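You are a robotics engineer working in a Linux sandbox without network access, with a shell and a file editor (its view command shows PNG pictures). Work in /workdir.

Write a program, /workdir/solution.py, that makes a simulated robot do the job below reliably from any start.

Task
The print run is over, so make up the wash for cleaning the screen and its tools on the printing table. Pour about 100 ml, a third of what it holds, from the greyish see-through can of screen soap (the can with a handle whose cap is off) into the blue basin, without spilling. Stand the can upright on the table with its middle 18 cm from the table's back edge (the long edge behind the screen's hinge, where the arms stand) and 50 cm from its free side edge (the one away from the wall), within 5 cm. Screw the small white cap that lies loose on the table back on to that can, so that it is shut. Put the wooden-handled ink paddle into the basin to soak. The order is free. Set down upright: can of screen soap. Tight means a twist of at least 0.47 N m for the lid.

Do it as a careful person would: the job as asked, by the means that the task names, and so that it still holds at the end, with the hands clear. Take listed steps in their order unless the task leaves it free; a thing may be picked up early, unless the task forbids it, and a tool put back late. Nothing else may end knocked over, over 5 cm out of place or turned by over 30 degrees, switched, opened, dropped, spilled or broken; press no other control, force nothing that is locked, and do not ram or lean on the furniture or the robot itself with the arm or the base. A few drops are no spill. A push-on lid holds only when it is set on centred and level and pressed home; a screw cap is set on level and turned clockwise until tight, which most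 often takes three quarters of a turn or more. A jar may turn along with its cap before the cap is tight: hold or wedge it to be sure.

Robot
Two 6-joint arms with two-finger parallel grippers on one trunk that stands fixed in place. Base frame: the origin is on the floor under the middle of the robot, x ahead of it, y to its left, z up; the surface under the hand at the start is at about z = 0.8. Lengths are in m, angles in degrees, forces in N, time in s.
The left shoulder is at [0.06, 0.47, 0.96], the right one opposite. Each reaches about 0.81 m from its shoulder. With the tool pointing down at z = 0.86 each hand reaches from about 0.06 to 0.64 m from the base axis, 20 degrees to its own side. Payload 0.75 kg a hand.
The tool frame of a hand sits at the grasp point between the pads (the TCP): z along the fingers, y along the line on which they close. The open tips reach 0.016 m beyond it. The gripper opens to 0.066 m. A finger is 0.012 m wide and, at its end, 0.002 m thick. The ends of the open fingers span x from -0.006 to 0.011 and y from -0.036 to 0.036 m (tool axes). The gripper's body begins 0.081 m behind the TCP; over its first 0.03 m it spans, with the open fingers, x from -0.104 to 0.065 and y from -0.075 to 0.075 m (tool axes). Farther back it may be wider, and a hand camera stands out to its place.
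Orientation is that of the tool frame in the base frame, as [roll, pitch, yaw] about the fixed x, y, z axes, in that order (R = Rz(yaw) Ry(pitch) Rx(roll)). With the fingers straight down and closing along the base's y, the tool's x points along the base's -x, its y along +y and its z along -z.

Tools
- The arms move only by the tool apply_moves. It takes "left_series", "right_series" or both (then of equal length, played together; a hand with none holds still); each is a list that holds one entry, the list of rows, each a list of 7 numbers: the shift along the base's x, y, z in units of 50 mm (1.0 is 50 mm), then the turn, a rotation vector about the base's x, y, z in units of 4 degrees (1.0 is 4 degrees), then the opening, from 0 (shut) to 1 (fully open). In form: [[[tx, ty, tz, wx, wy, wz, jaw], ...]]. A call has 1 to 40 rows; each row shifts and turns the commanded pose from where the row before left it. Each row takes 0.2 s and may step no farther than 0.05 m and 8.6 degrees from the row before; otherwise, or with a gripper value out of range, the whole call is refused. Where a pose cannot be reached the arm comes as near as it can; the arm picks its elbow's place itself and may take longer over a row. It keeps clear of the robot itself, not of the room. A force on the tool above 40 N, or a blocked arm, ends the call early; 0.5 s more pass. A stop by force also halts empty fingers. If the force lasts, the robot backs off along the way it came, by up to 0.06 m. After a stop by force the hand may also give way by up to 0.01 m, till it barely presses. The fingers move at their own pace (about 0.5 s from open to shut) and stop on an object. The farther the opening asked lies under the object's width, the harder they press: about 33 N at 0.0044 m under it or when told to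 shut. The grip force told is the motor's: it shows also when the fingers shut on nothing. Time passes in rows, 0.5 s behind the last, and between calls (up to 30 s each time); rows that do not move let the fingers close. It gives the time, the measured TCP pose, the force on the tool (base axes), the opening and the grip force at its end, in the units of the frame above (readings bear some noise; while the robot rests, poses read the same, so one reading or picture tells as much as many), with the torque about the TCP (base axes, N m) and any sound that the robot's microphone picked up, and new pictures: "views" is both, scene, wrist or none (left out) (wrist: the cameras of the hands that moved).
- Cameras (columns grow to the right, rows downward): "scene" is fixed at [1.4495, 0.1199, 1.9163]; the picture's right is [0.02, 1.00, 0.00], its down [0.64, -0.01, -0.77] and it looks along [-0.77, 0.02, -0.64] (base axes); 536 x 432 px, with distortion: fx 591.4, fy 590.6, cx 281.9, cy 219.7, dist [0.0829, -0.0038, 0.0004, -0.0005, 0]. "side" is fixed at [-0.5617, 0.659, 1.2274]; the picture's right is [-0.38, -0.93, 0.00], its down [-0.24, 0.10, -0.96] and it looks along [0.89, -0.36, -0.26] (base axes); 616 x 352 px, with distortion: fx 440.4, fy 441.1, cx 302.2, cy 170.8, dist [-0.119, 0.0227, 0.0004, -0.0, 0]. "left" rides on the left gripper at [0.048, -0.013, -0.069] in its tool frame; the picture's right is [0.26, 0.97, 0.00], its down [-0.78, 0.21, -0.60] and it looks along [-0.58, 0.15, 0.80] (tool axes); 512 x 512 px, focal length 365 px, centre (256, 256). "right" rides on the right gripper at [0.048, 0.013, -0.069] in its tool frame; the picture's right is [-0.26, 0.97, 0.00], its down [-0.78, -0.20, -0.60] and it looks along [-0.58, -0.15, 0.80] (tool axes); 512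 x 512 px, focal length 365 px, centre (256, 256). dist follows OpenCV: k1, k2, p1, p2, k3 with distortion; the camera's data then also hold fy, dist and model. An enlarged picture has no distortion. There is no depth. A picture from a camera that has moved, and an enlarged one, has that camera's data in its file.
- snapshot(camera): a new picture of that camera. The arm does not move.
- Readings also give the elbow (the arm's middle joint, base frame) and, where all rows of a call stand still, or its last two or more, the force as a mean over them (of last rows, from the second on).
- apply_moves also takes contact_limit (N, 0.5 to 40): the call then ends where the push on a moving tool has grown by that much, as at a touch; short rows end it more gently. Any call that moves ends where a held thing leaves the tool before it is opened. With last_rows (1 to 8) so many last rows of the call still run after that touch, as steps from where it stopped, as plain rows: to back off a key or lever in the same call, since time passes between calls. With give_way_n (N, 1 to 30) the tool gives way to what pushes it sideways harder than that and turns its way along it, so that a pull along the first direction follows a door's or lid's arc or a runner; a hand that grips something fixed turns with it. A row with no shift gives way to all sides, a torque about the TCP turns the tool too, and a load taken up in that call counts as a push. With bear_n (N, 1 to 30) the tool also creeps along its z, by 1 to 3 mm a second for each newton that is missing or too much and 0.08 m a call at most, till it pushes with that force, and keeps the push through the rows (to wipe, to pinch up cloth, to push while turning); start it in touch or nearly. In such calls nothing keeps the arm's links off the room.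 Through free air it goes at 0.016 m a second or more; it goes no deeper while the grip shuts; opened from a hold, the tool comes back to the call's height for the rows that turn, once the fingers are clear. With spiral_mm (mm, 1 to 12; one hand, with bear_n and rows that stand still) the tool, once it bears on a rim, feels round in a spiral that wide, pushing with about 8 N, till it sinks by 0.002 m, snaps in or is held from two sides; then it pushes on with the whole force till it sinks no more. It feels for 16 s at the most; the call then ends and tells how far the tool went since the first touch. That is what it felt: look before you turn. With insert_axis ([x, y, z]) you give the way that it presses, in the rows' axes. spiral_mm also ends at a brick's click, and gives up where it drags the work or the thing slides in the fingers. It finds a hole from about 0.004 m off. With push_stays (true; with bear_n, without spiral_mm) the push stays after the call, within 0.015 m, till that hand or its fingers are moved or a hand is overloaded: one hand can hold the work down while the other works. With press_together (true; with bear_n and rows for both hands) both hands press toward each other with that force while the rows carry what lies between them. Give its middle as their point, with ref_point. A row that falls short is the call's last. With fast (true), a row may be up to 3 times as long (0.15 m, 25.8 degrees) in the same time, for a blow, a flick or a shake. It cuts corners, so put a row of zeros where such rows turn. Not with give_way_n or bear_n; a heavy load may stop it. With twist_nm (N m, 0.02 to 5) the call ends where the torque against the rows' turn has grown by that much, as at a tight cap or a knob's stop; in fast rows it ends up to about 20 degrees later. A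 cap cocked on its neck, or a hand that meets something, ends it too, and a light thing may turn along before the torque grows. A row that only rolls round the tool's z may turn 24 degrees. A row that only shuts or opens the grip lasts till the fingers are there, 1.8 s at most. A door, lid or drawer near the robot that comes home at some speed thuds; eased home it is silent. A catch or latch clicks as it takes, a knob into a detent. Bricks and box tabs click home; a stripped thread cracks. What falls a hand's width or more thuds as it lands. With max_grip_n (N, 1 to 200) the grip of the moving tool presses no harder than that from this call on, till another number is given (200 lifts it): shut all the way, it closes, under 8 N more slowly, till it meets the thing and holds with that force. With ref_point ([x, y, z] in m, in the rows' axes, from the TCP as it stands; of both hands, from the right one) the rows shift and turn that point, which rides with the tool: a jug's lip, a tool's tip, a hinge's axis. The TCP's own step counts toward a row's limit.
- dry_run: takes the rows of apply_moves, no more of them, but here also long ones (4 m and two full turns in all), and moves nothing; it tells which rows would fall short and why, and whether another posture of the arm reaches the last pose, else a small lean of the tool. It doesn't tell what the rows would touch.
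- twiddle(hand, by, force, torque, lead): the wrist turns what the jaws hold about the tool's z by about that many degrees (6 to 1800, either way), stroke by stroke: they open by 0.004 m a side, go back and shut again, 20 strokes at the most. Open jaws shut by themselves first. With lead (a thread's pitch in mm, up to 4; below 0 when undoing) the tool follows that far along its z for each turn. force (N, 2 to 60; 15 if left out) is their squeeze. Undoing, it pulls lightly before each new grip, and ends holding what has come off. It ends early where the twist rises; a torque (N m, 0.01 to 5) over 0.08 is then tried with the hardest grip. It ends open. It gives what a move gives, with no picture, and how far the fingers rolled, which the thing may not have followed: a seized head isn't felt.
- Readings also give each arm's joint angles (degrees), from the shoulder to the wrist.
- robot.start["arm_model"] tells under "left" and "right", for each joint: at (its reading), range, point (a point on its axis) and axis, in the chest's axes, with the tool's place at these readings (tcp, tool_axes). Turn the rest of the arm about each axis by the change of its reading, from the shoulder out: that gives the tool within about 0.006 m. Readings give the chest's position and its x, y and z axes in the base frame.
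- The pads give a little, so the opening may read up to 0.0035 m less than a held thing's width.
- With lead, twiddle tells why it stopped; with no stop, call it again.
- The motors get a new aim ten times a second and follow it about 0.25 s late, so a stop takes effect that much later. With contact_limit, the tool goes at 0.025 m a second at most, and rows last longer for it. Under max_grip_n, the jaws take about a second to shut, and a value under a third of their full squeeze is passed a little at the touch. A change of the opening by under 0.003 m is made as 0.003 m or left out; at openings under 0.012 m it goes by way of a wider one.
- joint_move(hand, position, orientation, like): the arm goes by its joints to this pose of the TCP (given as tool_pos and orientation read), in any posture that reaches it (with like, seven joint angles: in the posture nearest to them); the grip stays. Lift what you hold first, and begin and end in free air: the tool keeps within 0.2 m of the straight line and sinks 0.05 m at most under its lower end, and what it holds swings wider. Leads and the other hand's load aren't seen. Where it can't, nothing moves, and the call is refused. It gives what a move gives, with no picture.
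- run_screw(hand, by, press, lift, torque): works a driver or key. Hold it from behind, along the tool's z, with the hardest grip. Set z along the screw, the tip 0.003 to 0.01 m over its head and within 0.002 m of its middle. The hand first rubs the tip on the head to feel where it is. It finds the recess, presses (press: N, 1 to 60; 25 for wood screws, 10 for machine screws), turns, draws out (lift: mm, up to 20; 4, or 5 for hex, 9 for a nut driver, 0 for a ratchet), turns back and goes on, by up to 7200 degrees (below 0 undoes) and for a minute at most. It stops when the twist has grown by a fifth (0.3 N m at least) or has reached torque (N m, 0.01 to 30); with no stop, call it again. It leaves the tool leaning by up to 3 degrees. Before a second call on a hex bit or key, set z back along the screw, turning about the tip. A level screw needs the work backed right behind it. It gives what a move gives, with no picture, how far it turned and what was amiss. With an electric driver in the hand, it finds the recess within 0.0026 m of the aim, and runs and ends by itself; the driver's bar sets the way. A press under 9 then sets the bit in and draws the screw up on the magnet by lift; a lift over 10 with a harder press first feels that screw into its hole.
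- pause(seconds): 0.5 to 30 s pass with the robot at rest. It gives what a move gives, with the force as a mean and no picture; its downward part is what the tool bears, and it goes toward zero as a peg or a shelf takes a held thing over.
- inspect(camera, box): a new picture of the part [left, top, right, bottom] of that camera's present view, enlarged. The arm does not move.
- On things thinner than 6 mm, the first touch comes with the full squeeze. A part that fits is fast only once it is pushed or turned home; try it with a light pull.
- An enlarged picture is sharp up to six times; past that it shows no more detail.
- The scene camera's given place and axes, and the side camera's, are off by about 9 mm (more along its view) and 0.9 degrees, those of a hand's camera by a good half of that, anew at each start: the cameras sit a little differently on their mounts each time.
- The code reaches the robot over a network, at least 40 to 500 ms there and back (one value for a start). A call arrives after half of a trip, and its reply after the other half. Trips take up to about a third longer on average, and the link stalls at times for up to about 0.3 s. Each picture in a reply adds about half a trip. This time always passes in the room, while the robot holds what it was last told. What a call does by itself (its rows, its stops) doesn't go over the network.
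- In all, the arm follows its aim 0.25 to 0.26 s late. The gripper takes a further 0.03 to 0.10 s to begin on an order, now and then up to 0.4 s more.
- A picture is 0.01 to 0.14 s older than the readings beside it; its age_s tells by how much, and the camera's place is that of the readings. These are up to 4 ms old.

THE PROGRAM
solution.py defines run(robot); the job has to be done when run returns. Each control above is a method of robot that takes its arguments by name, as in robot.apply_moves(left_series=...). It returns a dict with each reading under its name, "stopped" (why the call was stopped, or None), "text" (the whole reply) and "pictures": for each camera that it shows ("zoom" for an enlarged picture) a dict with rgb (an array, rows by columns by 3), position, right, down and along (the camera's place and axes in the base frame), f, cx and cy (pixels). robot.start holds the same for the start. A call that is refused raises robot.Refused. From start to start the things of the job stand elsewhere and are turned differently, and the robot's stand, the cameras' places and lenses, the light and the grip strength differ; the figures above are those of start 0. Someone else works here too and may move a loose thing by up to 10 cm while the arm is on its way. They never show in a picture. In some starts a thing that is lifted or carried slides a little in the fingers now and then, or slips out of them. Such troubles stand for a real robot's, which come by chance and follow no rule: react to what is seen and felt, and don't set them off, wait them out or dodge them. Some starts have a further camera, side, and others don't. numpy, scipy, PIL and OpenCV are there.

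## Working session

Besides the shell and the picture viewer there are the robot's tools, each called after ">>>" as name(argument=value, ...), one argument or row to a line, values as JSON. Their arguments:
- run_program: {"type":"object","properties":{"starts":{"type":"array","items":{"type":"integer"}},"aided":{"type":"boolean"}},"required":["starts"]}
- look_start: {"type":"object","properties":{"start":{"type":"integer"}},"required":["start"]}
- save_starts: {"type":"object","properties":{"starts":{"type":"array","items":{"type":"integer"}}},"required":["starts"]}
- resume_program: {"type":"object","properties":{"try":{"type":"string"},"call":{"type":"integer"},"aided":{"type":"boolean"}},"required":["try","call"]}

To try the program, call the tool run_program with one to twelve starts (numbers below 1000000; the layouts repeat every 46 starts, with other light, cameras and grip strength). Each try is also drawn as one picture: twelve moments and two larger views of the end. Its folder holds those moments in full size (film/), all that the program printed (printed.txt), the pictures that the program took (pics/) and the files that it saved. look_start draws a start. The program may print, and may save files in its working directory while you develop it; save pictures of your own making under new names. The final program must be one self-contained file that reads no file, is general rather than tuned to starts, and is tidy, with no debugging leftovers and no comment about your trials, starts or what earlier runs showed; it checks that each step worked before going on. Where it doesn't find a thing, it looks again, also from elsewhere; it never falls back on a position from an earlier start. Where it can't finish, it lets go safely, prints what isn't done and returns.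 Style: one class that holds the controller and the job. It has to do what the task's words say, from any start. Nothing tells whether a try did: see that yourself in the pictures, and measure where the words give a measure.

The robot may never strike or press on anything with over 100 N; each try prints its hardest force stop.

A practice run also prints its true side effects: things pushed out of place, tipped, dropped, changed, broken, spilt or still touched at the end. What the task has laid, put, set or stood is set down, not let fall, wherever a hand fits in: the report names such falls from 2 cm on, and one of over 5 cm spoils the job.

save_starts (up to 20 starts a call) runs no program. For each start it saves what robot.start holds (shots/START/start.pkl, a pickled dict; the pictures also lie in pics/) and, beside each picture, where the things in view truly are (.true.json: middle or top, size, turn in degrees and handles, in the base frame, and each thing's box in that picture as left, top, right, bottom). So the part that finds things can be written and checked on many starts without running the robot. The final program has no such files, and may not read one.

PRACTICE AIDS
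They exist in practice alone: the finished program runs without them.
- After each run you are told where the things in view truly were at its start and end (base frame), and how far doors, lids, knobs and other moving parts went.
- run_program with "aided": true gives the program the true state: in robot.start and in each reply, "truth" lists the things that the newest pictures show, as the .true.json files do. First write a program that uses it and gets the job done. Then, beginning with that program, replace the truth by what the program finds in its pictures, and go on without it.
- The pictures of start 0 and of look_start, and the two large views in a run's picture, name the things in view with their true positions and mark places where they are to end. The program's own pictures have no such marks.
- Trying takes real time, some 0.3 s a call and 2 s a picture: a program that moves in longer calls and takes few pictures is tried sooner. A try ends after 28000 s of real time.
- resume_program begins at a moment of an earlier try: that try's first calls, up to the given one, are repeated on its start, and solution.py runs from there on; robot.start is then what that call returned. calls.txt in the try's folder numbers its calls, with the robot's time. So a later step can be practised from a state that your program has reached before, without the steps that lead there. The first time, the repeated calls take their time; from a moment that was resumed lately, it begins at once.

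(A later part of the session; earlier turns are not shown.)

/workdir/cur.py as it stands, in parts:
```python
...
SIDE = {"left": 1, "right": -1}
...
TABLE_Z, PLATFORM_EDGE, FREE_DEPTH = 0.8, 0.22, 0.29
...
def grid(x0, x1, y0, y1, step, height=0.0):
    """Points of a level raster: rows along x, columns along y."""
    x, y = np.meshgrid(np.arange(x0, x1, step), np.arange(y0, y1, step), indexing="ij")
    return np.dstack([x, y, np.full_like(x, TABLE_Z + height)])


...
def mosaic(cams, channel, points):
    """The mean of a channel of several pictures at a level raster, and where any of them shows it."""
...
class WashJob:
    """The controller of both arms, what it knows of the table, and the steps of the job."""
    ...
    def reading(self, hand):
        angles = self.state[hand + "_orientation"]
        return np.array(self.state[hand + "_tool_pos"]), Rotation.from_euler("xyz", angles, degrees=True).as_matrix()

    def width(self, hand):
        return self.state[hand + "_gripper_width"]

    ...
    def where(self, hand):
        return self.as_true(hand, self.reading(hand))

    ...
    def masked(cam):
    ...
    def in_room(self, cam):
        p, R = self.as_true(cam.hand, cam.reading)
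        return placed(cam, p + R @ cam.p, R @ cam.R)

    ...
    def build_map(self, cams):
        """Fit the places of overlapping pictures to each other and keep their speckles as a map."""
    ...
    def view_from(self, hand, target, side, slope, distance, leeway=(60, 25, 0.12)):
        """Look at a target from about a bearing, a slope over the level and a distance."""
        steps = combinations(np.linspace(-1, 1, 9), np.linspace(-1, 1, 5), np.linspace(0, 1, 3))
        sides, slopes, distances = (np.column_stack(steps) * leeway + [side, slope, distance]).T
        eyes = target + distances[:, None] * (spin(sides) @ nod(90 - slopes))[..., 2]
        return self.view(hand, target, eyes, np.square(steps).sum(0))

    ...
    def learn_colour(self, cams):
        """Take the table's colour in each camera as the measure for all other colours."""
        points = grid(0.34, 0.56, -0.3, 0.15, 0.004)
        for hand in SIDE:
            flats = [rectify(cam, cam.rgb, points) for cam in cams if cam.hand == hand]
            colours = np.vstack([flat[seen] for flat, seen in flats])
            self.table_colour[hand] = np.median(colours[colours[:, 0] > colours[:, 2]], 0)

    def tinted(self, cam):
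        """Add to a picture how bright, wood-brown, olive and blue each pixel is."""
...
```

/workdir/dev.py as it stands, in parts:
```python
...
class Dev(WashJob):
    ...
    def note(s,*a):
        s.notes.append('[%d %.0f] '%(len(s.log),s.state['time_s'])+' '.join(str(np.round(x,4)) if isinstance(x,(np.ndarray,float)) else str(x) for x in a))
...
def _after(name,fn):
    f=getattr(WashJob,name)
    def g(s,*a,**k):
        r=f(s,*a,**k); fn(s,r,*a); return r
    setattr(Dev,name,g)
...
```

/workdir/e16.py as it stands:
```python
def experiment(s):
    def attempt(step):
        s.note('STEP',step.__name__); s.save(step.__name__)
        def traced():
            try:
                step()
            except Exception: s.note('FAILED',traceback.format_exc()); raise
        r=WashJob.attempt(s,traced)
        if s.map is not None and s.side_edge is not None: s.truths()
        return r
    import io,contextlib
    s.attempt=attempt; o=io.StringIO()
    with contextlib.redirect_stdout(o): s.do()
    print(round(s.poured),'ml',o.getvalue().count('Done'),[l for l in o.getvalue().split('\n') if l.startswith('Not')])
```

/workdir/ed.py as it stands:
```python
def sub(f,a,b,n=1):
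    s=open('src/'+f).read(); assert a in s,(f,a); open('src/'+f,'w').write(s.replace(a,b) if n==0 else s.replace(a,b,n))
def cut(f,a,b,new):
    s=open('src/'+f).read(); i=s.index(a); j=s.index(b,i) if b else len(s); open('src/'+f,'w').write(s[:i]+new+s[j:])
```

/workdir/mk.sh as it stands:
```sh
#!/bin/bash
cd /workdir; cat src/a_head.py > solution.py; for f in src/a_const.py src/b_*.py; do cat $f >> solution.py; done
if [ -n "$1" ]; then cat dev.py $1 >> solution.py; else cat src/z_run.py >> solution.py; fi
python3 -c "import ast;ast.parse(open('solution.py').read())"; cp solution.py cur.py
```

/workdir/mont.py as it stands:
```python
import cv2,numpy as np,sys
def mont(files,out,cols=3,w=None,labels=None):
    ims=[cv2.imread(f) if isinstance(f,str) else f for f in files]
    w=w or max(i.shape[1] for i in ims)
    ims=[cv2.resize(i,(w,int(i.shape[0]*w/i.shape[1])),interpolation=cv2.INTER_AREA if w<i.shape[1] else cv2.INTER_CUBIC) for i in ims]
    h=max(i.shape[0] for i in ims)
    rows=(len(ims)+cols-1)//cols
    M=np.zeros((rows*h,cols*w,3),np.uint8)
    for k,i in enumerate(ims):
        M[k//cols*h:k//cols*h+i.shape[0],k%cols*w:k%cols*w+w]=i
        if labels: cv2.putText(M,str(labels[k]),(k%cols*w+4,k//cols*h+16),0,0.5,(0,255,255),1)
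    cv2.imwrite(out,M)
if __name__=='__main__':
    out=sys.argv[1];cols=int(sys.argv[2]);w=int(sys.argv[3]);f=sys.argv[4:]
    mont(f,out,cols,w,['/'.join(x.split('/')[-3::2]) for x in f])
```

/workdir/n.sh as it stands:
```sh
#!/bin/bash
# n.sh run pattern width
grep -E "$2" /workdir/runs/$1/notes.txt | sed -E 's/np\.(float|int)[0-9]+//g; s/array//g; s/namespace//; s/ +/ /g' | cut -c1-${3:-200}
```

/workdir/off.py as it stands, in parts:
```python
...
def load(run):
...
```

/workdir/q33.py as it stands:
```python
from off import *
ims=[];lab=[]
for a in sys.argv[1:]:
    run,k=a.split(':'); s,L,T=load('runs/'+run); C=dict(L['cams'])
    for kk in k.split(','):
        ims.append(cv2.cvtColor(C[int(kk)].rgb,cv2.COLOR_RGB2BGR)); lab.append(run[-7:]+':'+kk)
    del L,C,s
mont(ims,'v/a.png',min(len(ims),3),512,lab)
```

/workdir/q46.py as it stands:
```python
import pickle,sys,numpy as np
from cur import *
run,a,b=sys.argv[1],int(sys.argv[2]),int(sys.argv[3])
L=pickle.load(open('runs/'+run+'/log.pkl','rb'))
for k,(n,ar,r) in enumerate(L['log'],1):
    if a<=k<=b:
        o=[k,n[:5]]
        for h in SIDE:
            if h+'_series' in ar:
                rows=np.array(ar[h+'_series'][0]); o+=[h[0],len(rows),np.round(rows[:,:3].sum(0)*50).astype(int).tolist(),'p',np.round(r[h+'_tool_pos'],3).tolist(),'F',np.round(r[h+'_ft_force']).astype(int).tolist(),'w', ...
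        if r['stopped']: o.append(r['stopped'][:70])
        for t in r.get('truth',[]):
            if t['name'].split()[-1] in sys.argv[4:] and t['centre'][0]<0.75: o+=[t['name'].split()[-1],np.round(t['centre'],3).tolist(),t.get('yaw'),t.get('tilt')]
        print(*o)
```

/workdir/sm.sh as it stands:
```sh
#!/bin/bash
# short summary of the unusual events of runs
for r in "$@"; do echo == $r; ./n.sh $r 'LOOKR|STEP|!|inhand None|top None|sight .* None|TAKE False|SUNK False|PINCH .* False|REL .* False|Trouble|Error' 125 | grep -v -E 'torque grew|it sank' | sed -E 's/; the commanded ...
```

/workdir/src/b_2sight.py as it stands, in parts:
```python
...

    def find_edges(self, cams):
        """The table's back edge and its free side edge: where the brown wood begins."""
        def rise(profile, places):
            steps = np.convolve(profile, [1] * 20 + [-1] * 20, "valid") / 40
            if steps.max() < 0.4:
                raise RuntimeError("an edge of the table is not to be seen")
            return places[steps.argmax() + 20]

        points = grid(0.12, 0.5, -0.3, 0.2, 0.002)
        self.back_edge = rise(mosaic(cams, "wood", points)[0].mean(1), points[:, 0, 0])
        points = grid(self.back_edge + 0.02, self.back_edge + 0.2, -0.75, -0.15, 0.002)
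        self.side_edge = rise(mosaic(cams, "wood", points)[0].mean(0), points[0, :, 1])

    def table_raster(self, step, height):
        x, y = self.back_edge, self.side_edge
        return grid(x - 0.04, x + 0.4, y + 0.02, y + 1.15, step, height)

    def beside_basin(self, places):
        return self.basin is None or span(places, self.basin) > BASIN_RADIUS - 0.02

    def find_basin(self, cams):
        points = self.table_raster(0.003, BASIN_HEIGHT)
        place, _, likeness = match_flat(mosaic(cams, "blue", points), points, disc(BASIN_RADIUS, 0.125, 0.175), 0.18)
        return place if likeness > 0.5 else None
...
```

View /workdir/v/a.png

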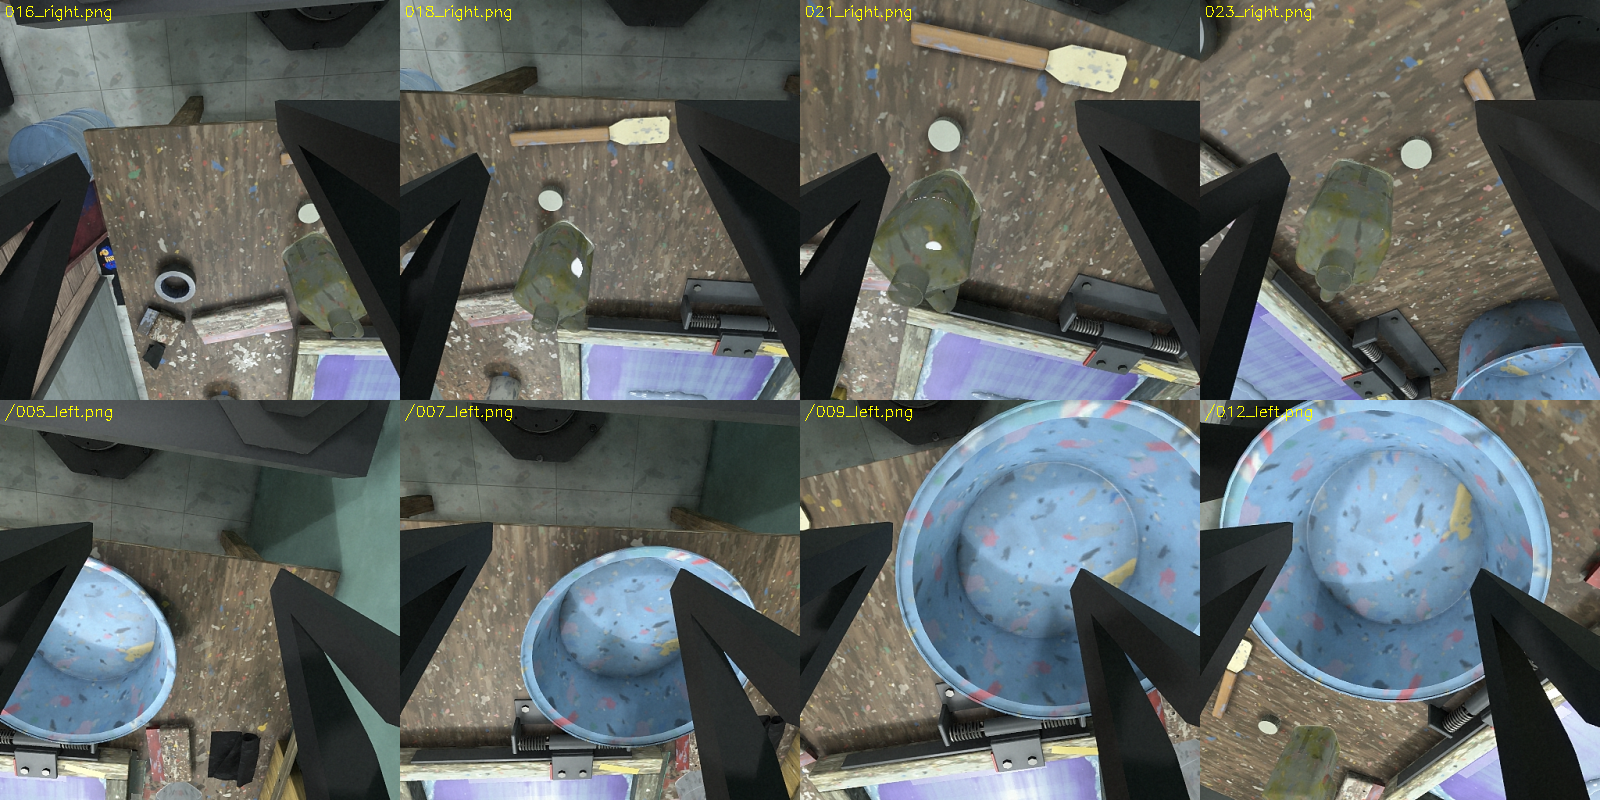

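```bash
cd /workdir && cat > q54.py <<'E'
import pickle,sys,glob,json,numpy as np
from cur import *
from mont import mont
def survey_cams(run):
    L=pickle.load(open(run+'/log.pkl','rb')); log=L['log']
    s=WashJob.__new__(WashJob); vars(s).update(L['vars']); s.error={h:(np.zeros(3),np.eye(3)) for h in SIDE}
    fs=sorted(f for f in glob.glob(run+'/pics/*_*.png') if not f.split('/')[-1].startswith('000') and f.endswith(('left.png','right.png')))[:8]
    S={}; snaps=[]
    for n,a,r in log:
        S={**S,**r}
        if n=='snapshot': snaps.append((a['camera'],S))
    cams=[]
    for f,(h,S) in zip(fs,snaps):
        j=json.load(open(f[:-3]+'json')); s.state=S
        cam=SimpleNamespace(p=s.mount[h][0],R=s.mount[h][1],f=365.,c=np.array([255.5,255.5]),rgb=cv2.imread(f)[...,::-1].copy(),hand=h,reading=s.reading(h),width=s.width(h))
        cam.f=j.get('f',365.); cam.c=np.array([j.get('cx',256),j.get('cy',256)])-.5
        cams.append(s.in_room(s.masked(cam)))
    cams=s.build_map(cams); s.learn_colour(cams)
    return s,[s.tinted(c) for c in cams]
if __name__=='__main__':
  ims=[];lab=[]
  for run in sum([sorted(glob.glob(a)) for a in sys.argv[1:]],[]):
    s,cams=survey_cams(run)
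    def rise(profile,places):
        st=np.convolve(profile,[1]*20+[-1]*20,'valid')/40; return round(float(places[st.argmax()+20]),3),round(float(st.max()),2)
    P=grid(0.12,0.5,-0.3,0.2,0.002); b=rise(mosaic(cams,'wood',P)[0].mean(1),P[:,0,0])
    P=grid(b[0]+0.02,b[0]+0.2,-0.75,-0.15,0.002); m,seen=mosaic(cams,'wood',P); print(run[5:],len(cams),b,rise(m.mean(0),P[0,:,1]),flush=True)
    ims.append(np.dstack([np.where(seen,128+120*m,v) for v in(255,0,0)]).astype(np.uint8)); lab.append(run[-4:])
  mont(ims,'v/a.png',4,400,lab)
E
python3 q54.py 'runs/031*' 'runs/028*' runs/02[2-7]*t43 runs/025_start135
```

```text
031_start1001 8 (0.27, 0.93) (-0.472, 0.96)
031_start1002 8 (0.27, 0.94) (-0.418, 0.94)
031_start1003 8 (0.27, 0.83) (-0.466, 0.89)
031_start1004 8 (0.27, 0.92) (-0.37, 0.93)
031_start1005 8 (0.27, 0.86) (-0.424, 0.93)
031_start1006 8 (0.272, 0.84) (-0.42, 0.9)
031_start1007 8 (0.27, 0.93) (-0.412, 0.95)
031_start1008 8 (0.32, 0.76) (-0.424, 0.84)
031_start1009 8 (0.318, 0.73) (-0.572, 0.38)
031_start1010 8 (0.27, 0.92) (-0.37, 0.9)
031_start1011 8 (0.27, 0.91) (-0.472, 0.94)
031_start1012 8 (0.27, 0.88) (-0.424, 0.86)
028_start26 8 (0.272, 0.93) (-0.416, 0.91)
028_start74 8 (0.318, 0.77) (-0.426, 0.91)
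028_start77 8 (0.268, 0.82) (-0.414, 0.92)
028_start78 8 (0.322, 0.81) (-0.42, 0.94)
028_start79 8 (0.27, 0.88) (-0.47, 0.96)
028_start81 8 (0.27, 0.94) (-0.474, 0.96)
028_start83 8 (0.27, 0.83) (-0.466, 0.94)
028_start85 8 (0.27, 0.88) (-0.424, 0.95)
023_start43 8 (0.316, 0.73) (-0.578, 0.55)
024_start43 8 (0.318, 0.72) (-0.578, 0.56)
025_start135 8 (0.316, 0.71) (-0.572, 0.6)
```

View /workdir/v/a.png

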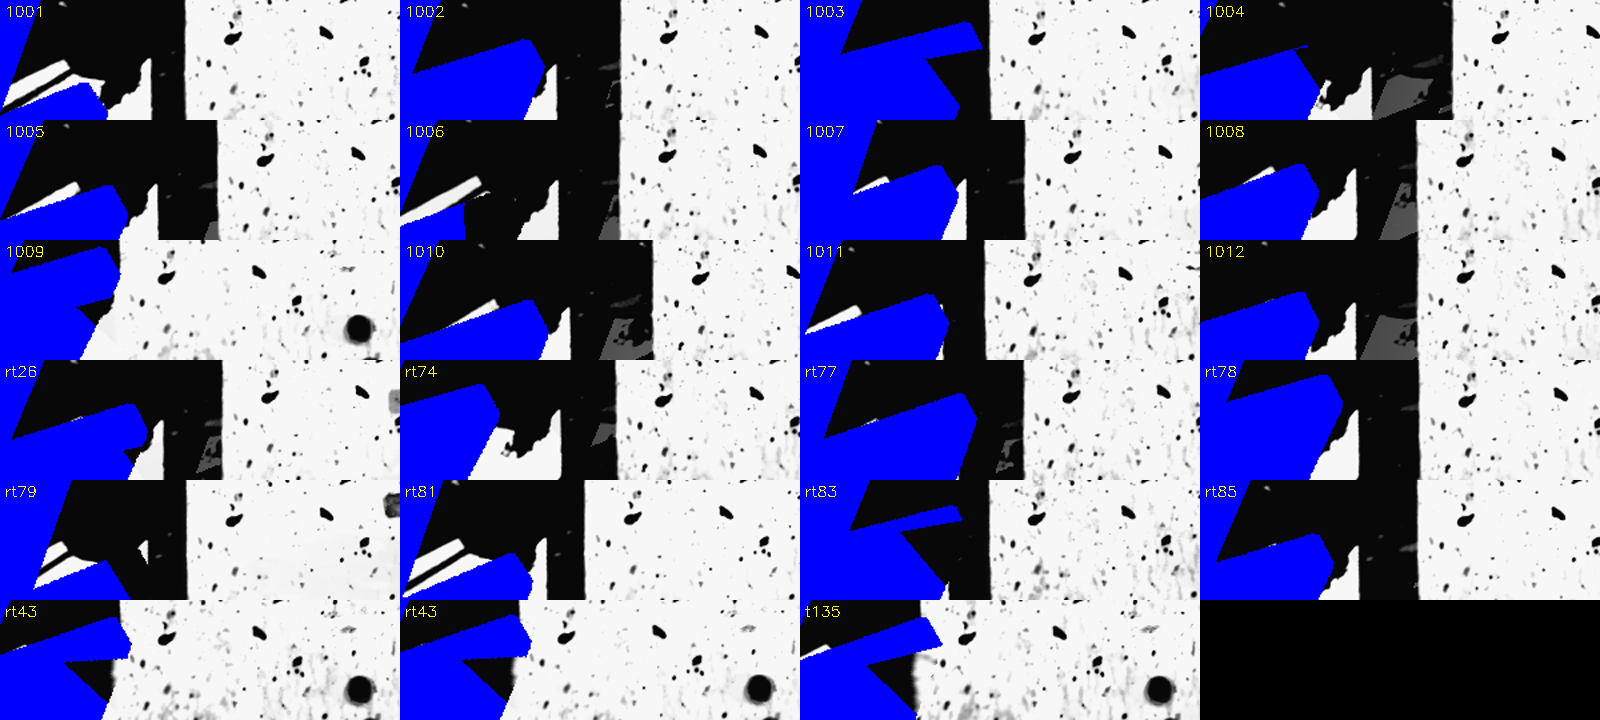

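```bash
cd /workdir && PYTHONPATH=. python3 - <<'E'
from ed import *
cut('b_2sight.py','    def find_edges(','    def table_raster(','''    def find_edges(self, cams):
        """The table's back edge and its free side edge: where the brown wood begins.

        Where that does not show plainly, the right hand looks down on their corner.
        """
        def edge(points, axis):
            profile = mosaic(cams, "wood", points)[0].mean(1 - axis)
            steps = np.convolve(profile, [1] * 20 + [-1] * 20, "valid") / 40
            return np.unique(points[..., axis])[steps.argmax() + 20], steps.max()

        for needed, slope in ((0.65, 85), (0.5, 75), (0.4, None)):
            back, back_step = edge(grid(0.12, 0.5, -0.3, 0.2, 0.002), 0)
            side, side_step = edge(grid(back + 0.02, back + 0.2, -0.75, -0.15, 0.002), 1)
            if min(back_step, side_step) > needed:
                self.back_edge, self.side_edge = back, side
                return
            corner = np.array([back + 0.08, max(side, -0.6), TABLE_Z])
            cam = slope and self.view_from("right", corner, 135, slope, 0.3, (45, 5, 0.06))
            if cam and cam.located:
                cams = cams + [cam]
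        raise RuntimeError("an edge of the table is not to be seen")

''')
E
grep -h inhand runs/03*/notes.txt runs/02[5-8]*/notes.txt | awk '{print $NF}' | sort -n | tr '\n' ' '; ./n.sh 031_start1003 'inhand|top |look right' 120 | grep -B3 -A3 inhand; python3 q33.py 031_start1003:336,$(./n.sh 031_start1003 inhand | tail -1 | sed -E 's/\[([0-9]+) .*/\1/')
```

```text
0.5758 0.7448 0.7577 0.76250494 0.7638 0.7642 0.7668 0.7689607 0.769 0.771 0.7775 0.7799 0.786 0.7891 0.7923723 0.7951 0.7962 0.8021 0.8037 0.8055 0.8059 0.8119 0.8181 0.8231 0.8251 0.8286 0.8315 0.8329 0.83376884 0.8392 0.8413 0.8482 0.85016185 0.8504 0.8523 0.8568 0.8573 0.875 [323 525] look right 91 [-0.8 3. -2.3] [ 4.2 1. -6.8]
[328 530] look right 43 [-0.5 1.8 -1.6] [ 3.7 0.9 -7.3]
[336 542] look right 221 [-4.3 1.6 -2.3] [ 4.3 3. -4. ]
[336 542] inhand None [ 0.0034 -0.0002 0.003 ] 0.5758
[336 542] top [ 0.3906 -0.1924 0.9605] 0.94 yaw 457 9 {}
[360 586] look right 849 [-1.1 4.5 -2.6] [ 4. 1.5 -1.9]
[362 589] look right 1130 [-3.2 -1.9 -0.1] [ 2.7 3.4 -2.2]
--
[386 628] look right 92 [-1. 3.1 -2.1] [ 4.2 0.9 -6.8]
[388 630] look right 46 [-0.7 1.9 -1.8] [ 3.6 0.7 -7.3]
[395 640] look right 221 [-3.8 1.6 -2.3] [ 4.3 3. -4.1]
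[395 640] inhand [0.0031 0. 0.005 ] [ 0.004 -0.0002 0.0032] 0.7642
[395 640] top [ 0.3912 -0.1929 0.961 ] 0.92 yaw 96 9 {}
[397 643] look right 227 [-4.1 0.7 -2.3] [ 4.1 3.1 -4.5]
[403 648] look right 215 [-3.9 0.9 -2.3] [ 4.1 3.2 -4.6]
```

View /workdir/v/a.png

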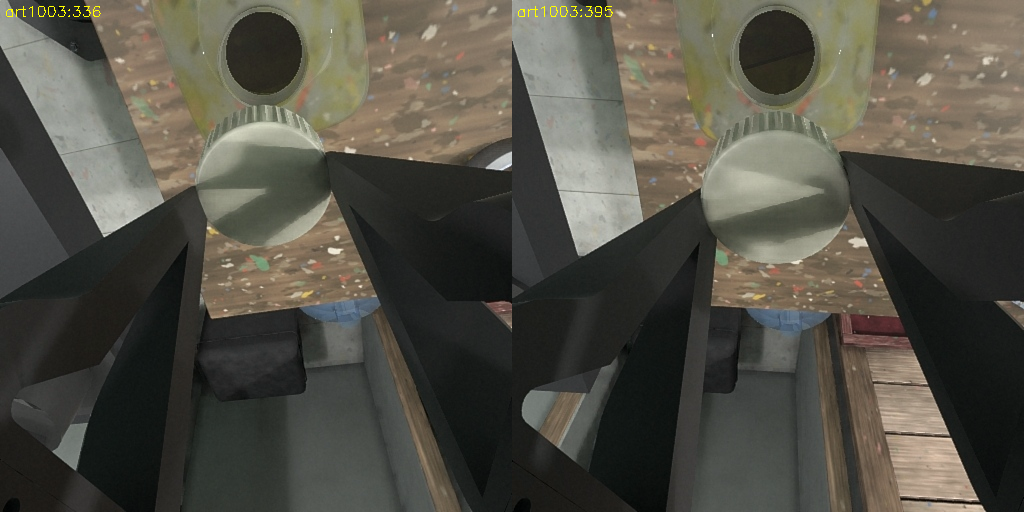

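```bash
cd /workdir && cat >> dev.py <<'E'
_after('find_edges',lambda s,r,*a:s.note('edges',s.back_edge,s.side_edge))
E
./mk.sh e16.py; df -h . | tail -1; du -sh runs
```

```text
/dev/vda        252G   10G   72G  13% /
7.4G	runs
```

>>> run_program(
  starts=[1009,1055,1101,1013,1014,1015,1016,1017,1018,1019,1020,1021],
)

```text
start 1009: the program ran to its end; ended at 745 s after 406 calls; force stops 0; side effects: none; picture: runs/032_start1009/film.png
truly, at the start (base frame, m): can of screen soap middle [0.577, -0.185, 0.881], turned 41.0 degrees; blue basin middle [0.468, 0.224, 0.856], turned -77.0 degrees; back strip of the printing table top [0.445, 0.03, 0.8], turned 90.0 degrees; ink paddle middle [0.366, -0.153, 0.806], turned 96.0 degrees; lid middle [0.47, -0.21, 0.808], turned 90.0 degrees
truly, at the end (base frame, m): can of screen soap middle [0.509, -0.062, 0.881], turned 97.0 degrees; blue basin middle [0.468, 0.218, 0.856], turned -77.0 degrees; back strip of the printing table top [0.445, 0.03, 0.8], turned 90.0 degrees; ink paddle middle [0.469, 0.218, 0.811], turned 91.0 degrees
95 ml 4 []

start 1055: the program ran to its end; ended at 763 s after 470 calls; force stops 0; side effects: none; picture: runs/032_start1055/film.png
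truly, at the start (base frame, m): can of screen soap middle [0.577, -0.185, 0.881], turned 41.0 degrees; blue basin middle [0.468, 0.224, 0.856], turned -77.0 degrees; back strip of the printing table top [0.445, 0.03, 0.8], turned 90.0 degrees; ink paddle middle [0.366, -0.153, 0.806], turned 96.0 degrees
truly, at the end (base frame, m): can of screen soap middle [0.501, -0.058, 0.881], turned 100.0 degrees; blue basin middle [0.467, 0.22, 0.856], turned -77.0 degrees; back strip of the printing table top [0.445, 0.03, 0.8], turned 90.0 degrees; ink paddle middle [0.466, 0.22, 0.81], turned 79.0 degrees
101 ml 4 []

start 1101: the program ran to its end; ended at 704 s after 397 calls; force stops 0; side effects: none; picture: runs/032_start1101/film.png
truly, at the start (base frame, m): can of screen soap middle [0.577, -0.185, 0.881], turned 41.0 degrees; blue basin middle [0.468, 0.224, 0.856], turned -77.0 degrees; back strip of the printing table top [0.445, 0.03, 0.8], turned 90.0 degrees; ink paddle middle [0.366, -0.153, 0.806], turned 96.0 degrees
truly, at the end (base frame, m): can of screen soap middle [0.501, -0.057, 0.881], turned 98.0 degrees; blue basin middle [0.468, 0.219, 0.856], turned -77.0 degrees; back strip of the printing table top [0.445, 0.03, 0.8], turned 90.0 degrees; ink paddle middle [0.468, 0.219, 0.811], turned 91.0 degrees
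102 ml 4 []

start 1013: the program ran to its end; ended at 582 s after 327 calls; force stops 0; side effects: none; picture: runs/032_start1013/film.png
truly, at the start (base frame, m): can of screen soap middle [0.483, 0.027, 0.881], turned -169.0 degrees; blue basin middle [0.43, 0.393, 0.856], turned -177.0 degrees; back strip of the printing table top [0.395, 0.13, 0.8], turned 90.0 degrees; ink paddle middle [0.32, -0.005, 0.806], turned -97.0 degrees; lid middle [0.42, -0.11, 0.808], turned 90.0 degrees
truly, at the end (base frame, m): can of screen soap middle [0.442, 0.04, 0.881], turned 134.0 degrees; blue basin middle [0.43, 0.393, 0.856], turned -177.0 degrees; back strip of the printing table top [0.395, 0.13, 0.8], turned 90.0 degrees; ink paddle middle [0.43, 0.389, 0.811], turned 0.0 degrees; roll of grey tape middle [0.572, -0.35, 0.812], turned 90.0 degrees
102 ml 4 []

start 1014: the program ran to its end; ended at 732 s after 461 calls; force stops 0; side effects: none; picture: runs/032_start1014/film.png
truly, at the start (base frame, m): can of screen soap middle [0.532, 0.069, 0.881], turned -81.0 degrees; blue basin middle [0.463, 0.403, 0.856], turned 94.0 degrees; back strip of the printing table top [0.445, 0.13, 0.8], turned 90.0 degrees; ink paddle middle [0.352, -0.021, 0.806], turned 95.0 degrees; lid middle [0.47, -0.11, 0.808], turned 90.0 degrees
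truly, at the end (base frame, m): can of screen soap middle [0.505, 0.026, 0.881], turned 97.0 degrees; blue basin middle [0.461, 0.402, 0.856], turned 94.0 degrees; back strip of the printing table top [0.445, 0.13, 0.8], turned 90.0 degrees; ink paddle middle [0.458, 0.404, 0.811], turned -134.0 degrees
106 ml 4 []

start 1015: the program ran to its end; ended at 670 s after 406 calls; force stops 0; side effects: none; picture: runs/032_start1015/film.png
truly, at the start (base frame, m): can of screen soap middle [0.491, 0.124, 0.881], turned 111.0 degrees; blue basin middle [0.48, 0.36, 0.856], turned 90.0 degrees; back strip of the printing table top [0.445, 0.18, 0.8], turned 90.0 degrees; ink paddle middle [0.38, 0.05, 0.806], turned 90.0 degrees
truly, at the end (base frame, m): can of screen soap middle [0.489, 0.068, 0.881], turned 57.0 degrees; blue basin middle [0.481, 0.361, 0.856], turned 90.0 degrees; back strip of the printing table top [0.445, 0.18, 0.8], turned 90.0 degrees; ink paddle middle [0.479, 0.363, 0.811], turned 60.0 degrees
98 ml 4 []

start 1016: the program ran to its end; ended at 516 s after 310 calls; force stops 0; side effects: none; picture: runs/032_start1016/film.png
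truly, at the start (base frame, m): can of screen soap middle [0.462, 0.01, 0.881], turned 67.0 degrees; blue basin middle [0.407, 0.398, 0.856], turned 80.0 degrees; back strip of the printing table top [0.395, 0.13, 0.8], turned 90.0 degrees; ink paddle middle [0.32, 0.06, 0.806], turned -106.0 degrees; lid middle [0.42, -0.11, 0.808], turned 90.0 degrees
truly, at the end (base frame, m): can of screen soap middle [0.459, 0.044, 0.881], turned 87.0 degrees; blue basin middle [0.407, 0.398, 0.856], turned 80.0 degrees; back strip of the printing table top [0.395, 0.13, 0.8], turned 90.0 degrees; ink paddle middle [0.407, 0.399, 0.81], turned 1.0 degrees; roll of grey tape middle [0.572, -0.35, 0.812], turned 90.0 degrees
98 ml 4 []

start 1017: the program ran to its end; ended at 890 s after 418 calls; force stops 0; side effects: none; picture: runs/032_start1017/film.png
truly, at the start (base frame, m): can of screen soap middle [0.575, -0.046, 0.881], turned 16.0 degrees; blue basin middle [0.458, 0.308, 0.856], turned 104.0 degrees; back strip of the printing table top [0.445, 0.13, 0.8], turned 90.0 degrees; ink paddle middle [0.347, -0.084, 0.806], turned -99.0 degrees; lid middle [0.47, -0.11, 0.808], turned 90.0 degrees
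truly, at the end (base frame, m): can of screen soap middle [0.505, 0.041, 0.881], turned 93.0 degrees; blue basin middle [0.458, 0.308, 0.856], turned 104.0 degrees; back strip of the printing table top [0.445, 0.13, 0.8], turned 90.0 degrees; ink paddle middle [0.459, 0.31, 0.81], turned -1.0 degrees
99 ml 4 []

start 1018: the program ran to its end; ended at 646 s after 408 calls; force stops 0; side effects: spatula was dropped, not set down; ink paddle was let fall 15 cm into its place; picture: runs/032_start1018/film.png
truly, at the start (base frame, m): can of screen soap middle [0.501, 0.188, 0.881], turned 68.0 degrees; blue basin middle [0.447, 0.463, 0.856], turned 85.0 degrees; back strip of the printing table top [0.445, 0.23, 0.8], turned 90.0 degrees; ink paddle middle [0.345, -0.042, 0.806], turned 92.0 degrees
truly, at the end (base frame, m): can of screen soap middle [0.5, 0.151, 0.881], turned 56.0 degrees; blue basin middle [0.447, 0.463, 0.856], turned 85.0 degrees; back strip of the printing table top [0.445, 0.23, 0.8], turned 90.0 degrees; ink paddle middle [0.446, 0.46, 0.811], turned 167.0 degrees; lid middle [0.492, 0.139, 0.959], turned 141.0 degrees
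105 ml 4 []

start 1019: the program ran to its end; ended at 526 s after 269 calls; force stops 0; side effects: none; picture: runs/032_start1019/film.png
truly, at the start (base frame, m): can of screen soap middle [0.485, 0.089, 0.881], turned -91.0 degrees; blue basin middle [0.41, 0.428, 0.856], turned 18.0 degrees; back strip of the printing table top [0.395, 0.18, 0.8], turned 90.0 degrees; ink paddle middle [0.312, -0.014, 0.806], turned 84.0 degrees
truly, at the end (base frame, m): can of screen soap middle [0.45, 0.074, 0.881], turned 94.0 degrees; blue basin middle [0.41, 0.428, 0.856], turned 18.0 degrees; ink paddle middle [0.409, 0.427, 0.812], turned -104.0 degrees
100 ml 4 []

start 1020: the program ran to its end; ended at 606 s after 316 calls; force stops 0; side effects: none; picture: runs/032_start1020/film.png
truly, at the start (base frame, m): can of screen soap middle [0.48, 0.116, 0.881], turned -149.0 degrees; blue basin middle [0.411, 0.394, 0.856], turned -15.0 degrees; back strip of the printing table top [0.395, 0.18, 0.8], turned 90.0 degrees; ink paddle middle [0.33, 0.05, 0.806], turned 90.0 degrees; lid middle [0.42, -0.06, 0.808], turned 90.0 degrees
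truly, at the end (base frame, m): can of screen soap middle [0.456, 0.093, 0.881], turned 90.0 degrees; blue basin middle [0.412, 0.394, 0.856], turned -15.0 degrees; back strip of the printing table top [0.395, 0.18, 0.8], turned 90.0 degrees; ink paddle middle [0.412, 0.39, 0.812], turned 1.0 degrees; lid middle [0.456, 0.079, 0.959], turned 160.0 degrees
99 ml 4 []

start 1021: the program ran to its end; ended at 722 s after 404 calls; force stops 0; side effects: none; picture: runs/032_start1021/film.png
truly, at the start (base frame, m): can of screen soap middle [0.501, 0.01, 0.881], turned -85.0 degrees; blue basin middle [0.429, 0.285, 0.856], turned 179.0 degrees; back strip of the printing table top [0.445, 0.13, 0.8], turned 90.0 degrees; ink paddle middle [0.4, -0.034, 0.806], turned 98.0 degrees; lid middle [0.47, -0.11, 0.808], turned 90.0 degrees
truly, at the end (base frame, m): can of screen soap middle [0.496, 0.042, 0.881], turned 100.0 degrees; blue basin middle [0.434, 0.286, 0.856], turned 180.0 degrees; back strip of the printing table top [0.445, 0.13, 0.8], turned 90.0 degrees; ink paddle middle [0.434, 0.29, 0.811], turned -164.0 degrees
100 ml 4 []
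```

```bash
cd /workdir; ./sm.sh $(cd runs; ls -d 032*) | cut -c1-900; grep -h edges runs/032*/notes.txt | tr '\n' ' '
```

```text
== 032_start1009
0 STEP survey;23 STEP pour;131 STEP soak_paddle;166 PINCH paddle False right p [ 0.3644 -0.1769 0.9665];166 LOOKROUND;234 STEP cap_can;381 STEP stand_can;
== 032_start1013
0 STEP survey;22 STEP pour;118 STEP soak_paddle;164 STEP cap_can;296 None ["right hand out of reach: row 1 (row 1: the arm can't take th;303 STEP stand_can;
== 032_start1014
0 STEP survey;22 STEP pour;110 STEP soak_paddle;155 STEP cap_can;187 stopped in row 5 (left hand): the held thing left the tool;190 LOOKROUND;248 stopped in row 4 (left hand): the held thing left the tool;251 LOOKROUND;397 STEP stand_can;410 stopped in row 5 (right hand): the held thing left the tool;413 LOOKROUND;417 None ['left hand out of reach: row 1 (row 1: joint 5 at its end (1 ;418 None ['left hand out of reach: row 1 (row 1: joint 5 at its end (1 ;
== 032_start1015
0 STEP survey;22 STEP pour;93 top None 0.33;93 LOOKROUND;204 STEP soak_paddle;258 STEP cap_can;383 STEP stand_can;
== 032_start1016
0 STEP survey;21 STEP pour;132 STEP soak_paddle;157 STEP cap_can;283 STEP stand_can;
== 032_start1017
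0 STEP survey;21 STEP pour;159 STEP soak_paddle;199 sight paddle None 0.2806 2;199 LOOKROUND;249 STEP cap_can;394 STEP stand_can;
== 032_start1018
0 STEP survey;22 STEP pour;107 STEP soak_paddle;139 PINCH paddle False left p [ 0.3452 -0.0615 0.9729];139 LOOKROUND;215 stopped in row 30 (left hand): the held thing left the tool;217 SUNK False;217 LOOKROUND;238 STEP cap_can;357 STEP stand_can;
== 032_start1019
0 STEP survey;22 STEP pour;84 STEP soak_paddle;113 STEP cap_can;222 None ['the right tool went since the first touch: [-0.0009, -0.0012, -0.0002]'];245 STEP stand_can;
== 032_start1020
0 STEP survey;22 STEP pour;105 STEP soak_paddle;162 STEP cap_can;292 STEP stand_can;
== 032_start1021
0 STEP survey;22 STEP pour;148 STEP soak_paddle;250 STEP cap_can;378 STEP stand_can;
== 032_start1055
0 STEP survey;23 STEP pour;136 STEP soak_paddle;211 STEP cap_can;300 stopped in row 5 (right hand): the held thing left the tool;303 LOOKROUND;339 stopped in row 7 (right hand): the held thing left the tool;342 LOOKROUND;444 STEP stand_can;
== 032_start1101
0 STEP survey;23 STEP pour;160 STEP soak_paddle;229 STEP cap_can;370 STEP stand_can;
[21 33] edges 0.318 -0.572 [19 25] edges 0.268 -0.47 [19 25] edges 0.322 -0.464 [19 22] edges 0.324 -0.422 [19 25] edges 0.272 -0.476 [19 33] edges 0.324 -0.47 [19 22] edges 0.318 -0.368 [19 27] edges 0.268 -0.416 [19 30] edges 0.27 -0.42 [19 28] edges 0.318 -0.466 [21 31] edges 0.316 -0.57 [21 32] edges 0.318 -0.57 
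```

```bash
cd /workdir && ./n.sh 032_start1018 'tint|PINCH|sight paddle|paddle cost|MOVE|letgo' 140 | sed -n '3,40p'; python3 q46.py 032_start1018 130 139 | cut -c1-160;  python3 q46.py 032_start1018 200 218 | cut -c1-200; ./n.sh 032_start1009 'tint|PINCH' 100 | head -5
```

```text
[40 64] letgo left p [0.438 0.135 0.9528] lag [-1.2 2.3 -1.4] [1. 1.6 0.3] F [1.7, 1.0, 3.5] T [0.15, 0.38, -0.14] w 0.0289 27.8 q [-49 13 1
[43 70] MOVE None
[103 165] letgo left p [0.4326 0.1348 0.9539] lag [-0.5 1.2 7.4] [ 0.6 -0.1 0.7] F [1.8, 0.0, 6.8] T [-0.17, -0.14, -0.22] w 0.0289 25.0 q [
[107 171] paddle cost 0.7508
[107 171] MOVE ('left', (330), (1), ([0.458, 0.172, 0.8 ]), (0))
[124 196] letgo left p [0.458 0.1731 0.9598] lag [-0.9 0.8 2.1] [-0.5 0.2 -0.3] F [7.6, -5.8, 11.6] T [0.4, 0.36, 0.1] w 0.0331 27.6 q [-37 
[128 201] MOVE None
[130 205] sight paddle (place=([ 0.344 , -0.0378, 0.8 ]), yaw=(92)) 0.7369 2
[132 207] sight paddle (place=([ 0.344 , -0.0378, 0.8 ]), yaw=(92)) 0.6532 2
[134 209] tint 0.0921
[134 209] tint 0.1033
[136 212] letgo left p [ 0.3451 -0.0585 0.8203] lag [-2.5 5.2 -3.1] [ 0.2 0.9 -0.2] F [-11.4, 18.0, 2.5] T [-0.29, -0.16, 0.11] w 0.0348 28.
[139 218] PINCH paddle False left p [ 0.3452 -0.0615 0.9729] lag [ -2.4 2.2 -26.5] [ 2. 2.1 -0.4] F [-0.9, 3.1, -7.1] T [-0.31, -0.13, 0.08]
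[157 243] sight paddle (place=([ 0.3488, -0.111 , 0.8 ]), yaw=(94)) 0.85 1
[160 251] paddle cost inf
[160 251] MOVE None
[163 258] sight paddle (place=([ 0.35 , -0.1062, 0.8 ]), yaw=(94)) 0.7154 2
[165 260] sight paddle (place=([ 0.35 , -0.1086, 0.8 ]), yaw=(94)) 0.6555 2
[167 262] tint 0.0852
[167 262] tint 0.0787
[172 268] PINCH paddle True right p [ 0.3517 -0.1334 0.8184] lag [-4.7 -4.3 -5. ] [-1.6 0.9 -0.2] F [-7.6, -7.0, 0.7] T [0.25, -0.22, -0.13]
[178 277] letgo right p [0.3942 0.0052 0.8187] lag [-2.2 -2.4 -1.6] [-1.2 -0. 0.1] F [3.4, 4.7, 5.5] T [-0.34, 0.17, 0.14] w 0.0189 27.6 q [
[182 284] sight paddle (place=([0.388, 0.03 , 0.8 ]), yaw=(105.0)) 0.8201 2
[182 284] paddle cost 0.6007
[182 284] MOVE ('left', (300), (1), ([0.498, 0.212, 0.8 ]), (0))
[198 308] letgo left p [0.5009 0.2091 0.9612] lag [-0.8 -0.7 6.8] [-1.2 0.3 -0.2] F [9.3, -4.2, 16.2] T [0.29, 0.53, -0.13] w 0.0326 27.7 q 
[202 313] MOVE None
[204 317] sight paddle (place=([0.3868, 0.0324, 0.8 ]), yaw=(105.0)) 0.7009 2
[206 320] sight paddle (place=([0.3868, 0.0312, 0.8 ]), yaw=(105.0)) 0.645 2
[209 323] tint 0.0984
[209 323] tint 0.0942
[212 327] PINCH paddle True left p [0.3924 0.0109 0.8203] lag [-2.6 4.6 -3.6] [ 0.2 0.9 -0.4] F [-4.0, 6.8, 3.6] T [0.13, 0.25, -0.07] w 0.0
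[216 337] letgo left p [0.4456 0.4429 1.0194] lag [0. 0. 0.] [0. 0. 0.] F [-3.9, 1.3, -2.9] T [0.02, -0.24, -0.05] w 0.0 21.7 q [-11 3 94 14
[235 364] sight paddle (place=([0.4478, 0.462 , 0.8 ]), yaw=(167)) 0.7512 1
[238 373] MOVE None
[245 385] tint 0.1281
[245 385] tint 0.1274
[247 388] PINCH cap True right p [ 0.4688 -0.0083 0.8211] lag [-5. -3. -8.7] [-0.6 0.5 -0.4] F [-15.3, -19.6, 1.1] T [0.27, -0.19, 0.05] w 0
130 snaps
131 apply l 5 [4, -25, -48] p [0.344, -0.038, 0.873] F [-10, 16, 2] w 0.066 q [56, 38, 73, 16, 50, -41]
132 snaps
133 apply l 4 [1, -15, -36] p [0.345, -0.053, 0.837] F [-10, 17, 4] w 0.066 q [58, 43, 70, 16, 47, -40]
134 snaps
135 apply l 3 [1, -7, -15] p [0.346, -0.06, 0.821] F [-11, 16, 4] w 0.066 q [58, 46, 68, 16, 47, -39]
136 apply l 4 [0, 0, 0] p [0.347, -0.062, 0.822] F [-11, 18, 2] w 0.0348 q [58, 46, 67, 16, 47, -39]
137 apply l 4 [0, 0, 0] p [0.347, -0.063, 0.82] F [2, -2, 5] w 0.0657 q [58, 46, 67, 16, 46, -39]
138 apply l 12 [0, 0, 150] p [0.346, -0.064, 0.944] F [2, 0, -8] w 0.0659 q [58, 41, 52, 13, 69, -33]
139 apply l 3 [0, 0, 26] p [0.347, -0.065, 0.974] F [-1, 3, -7] w 0.0659 q [58, 41, 46, 12, 74, -32]
200 apply l 6 [0, 0, 64] p [0.501, 0.208, 1.003] F [-3, 2, -9] w 0.0657 q [26, 20, 76, 14, 69, -38]
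201 apply l 3 [0, 0, 25] p [0.502, 0.208, 1.027] F [-3, 2, -7] w 0.0657 q [26, 20, 71, 14, 73, -37]
202 snaps
203 apply l 13 [-116, -172, -116] p [0.385, 0.038, 0.931] F [2, -1, 6] w 0.0657 q [50, 29, 75, 8, 61, -29]
204 snaps
205 apply l 5 [3, -14, -56] p [0.388, 0.024, 0.872] F [-1, 0, 5] w 0.0657 q [51, 35, 75, 8, 55, -28]
206 snaps
207 apply l 4 [3, -11, -36] p [0.39, 0.016, 0.834] F [-11, 14, 4] w 0.0657 q [52, 40, 74, 9, 52, -28]
208 apply l 2 [1, -2, 2] p [0.391, 0.012, 0.836] F [-3, 4, 3] w 0.0657 q [52, 40, 74, 9, 51, -28]
209 snaps
210 apply l 2 [2, -3, -14] p [0.392, 0.01, 0.822] F [-10, 14, 3] w 0.0657 q [52, 42, 74, 9, 50, -28]
211 apply l 2 [1, -1, 0] p [0.393, 0.008, 0.821] F [-11, 15, 3] w 0.0657 q [52, 42, 73, 9, 50, -28]
212 apply l 4 [0, 0, 0] p [0.393, 0.008, 0.822] F [-4, 7, 4] w 0.0189 q [52, 43, 72, 9, 50, -28]
213 apply l 7 [0, 0, 90] p [0.391, 0.009, 0.886] F [0, -1, -9] w 0.0189 q [52, 39, 66, 7, 63, -26]
214 apply l 3 [0, 0, 26] p [0.392, 0.008, 0.912] F [1, -1, -8] w 0.0189 q [52, 38, 63, 7, 67, -26]
215 apply l 34 [53, 475, 89] p [0.446, 0.44, 1.021] F [-4, 1, -3] w 0.0 q [11, 3, 94, -14, 79, 74] stopped in row 30 (left hand): the held thing left the tool; the comma
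216 snaps
217 apply l 4 [0, 0, 0] p [0.446, 0.44, 1.021] F [-2, 1, 0] w 0.0657 q [11, 3, 94, -14, 79, 74]
218 apply l 9 [-176, 7, 101] p [0.276, 0.448, 1.123] F [12, -2, 6] w 0.0657 q [4, -25, 103, 2, 103, 4]
[161 291] tint 0.0993
[161 291] tint 0.0934
[166 302] PINCH paddle False right p [ 0.3644 -0.1769 0.9665] lag [ -2.7 -2.6 -14.6] [-2.6 1.2 -0.3]
[195 350] tint 0.0637
[195 350] tint 0.0916
```

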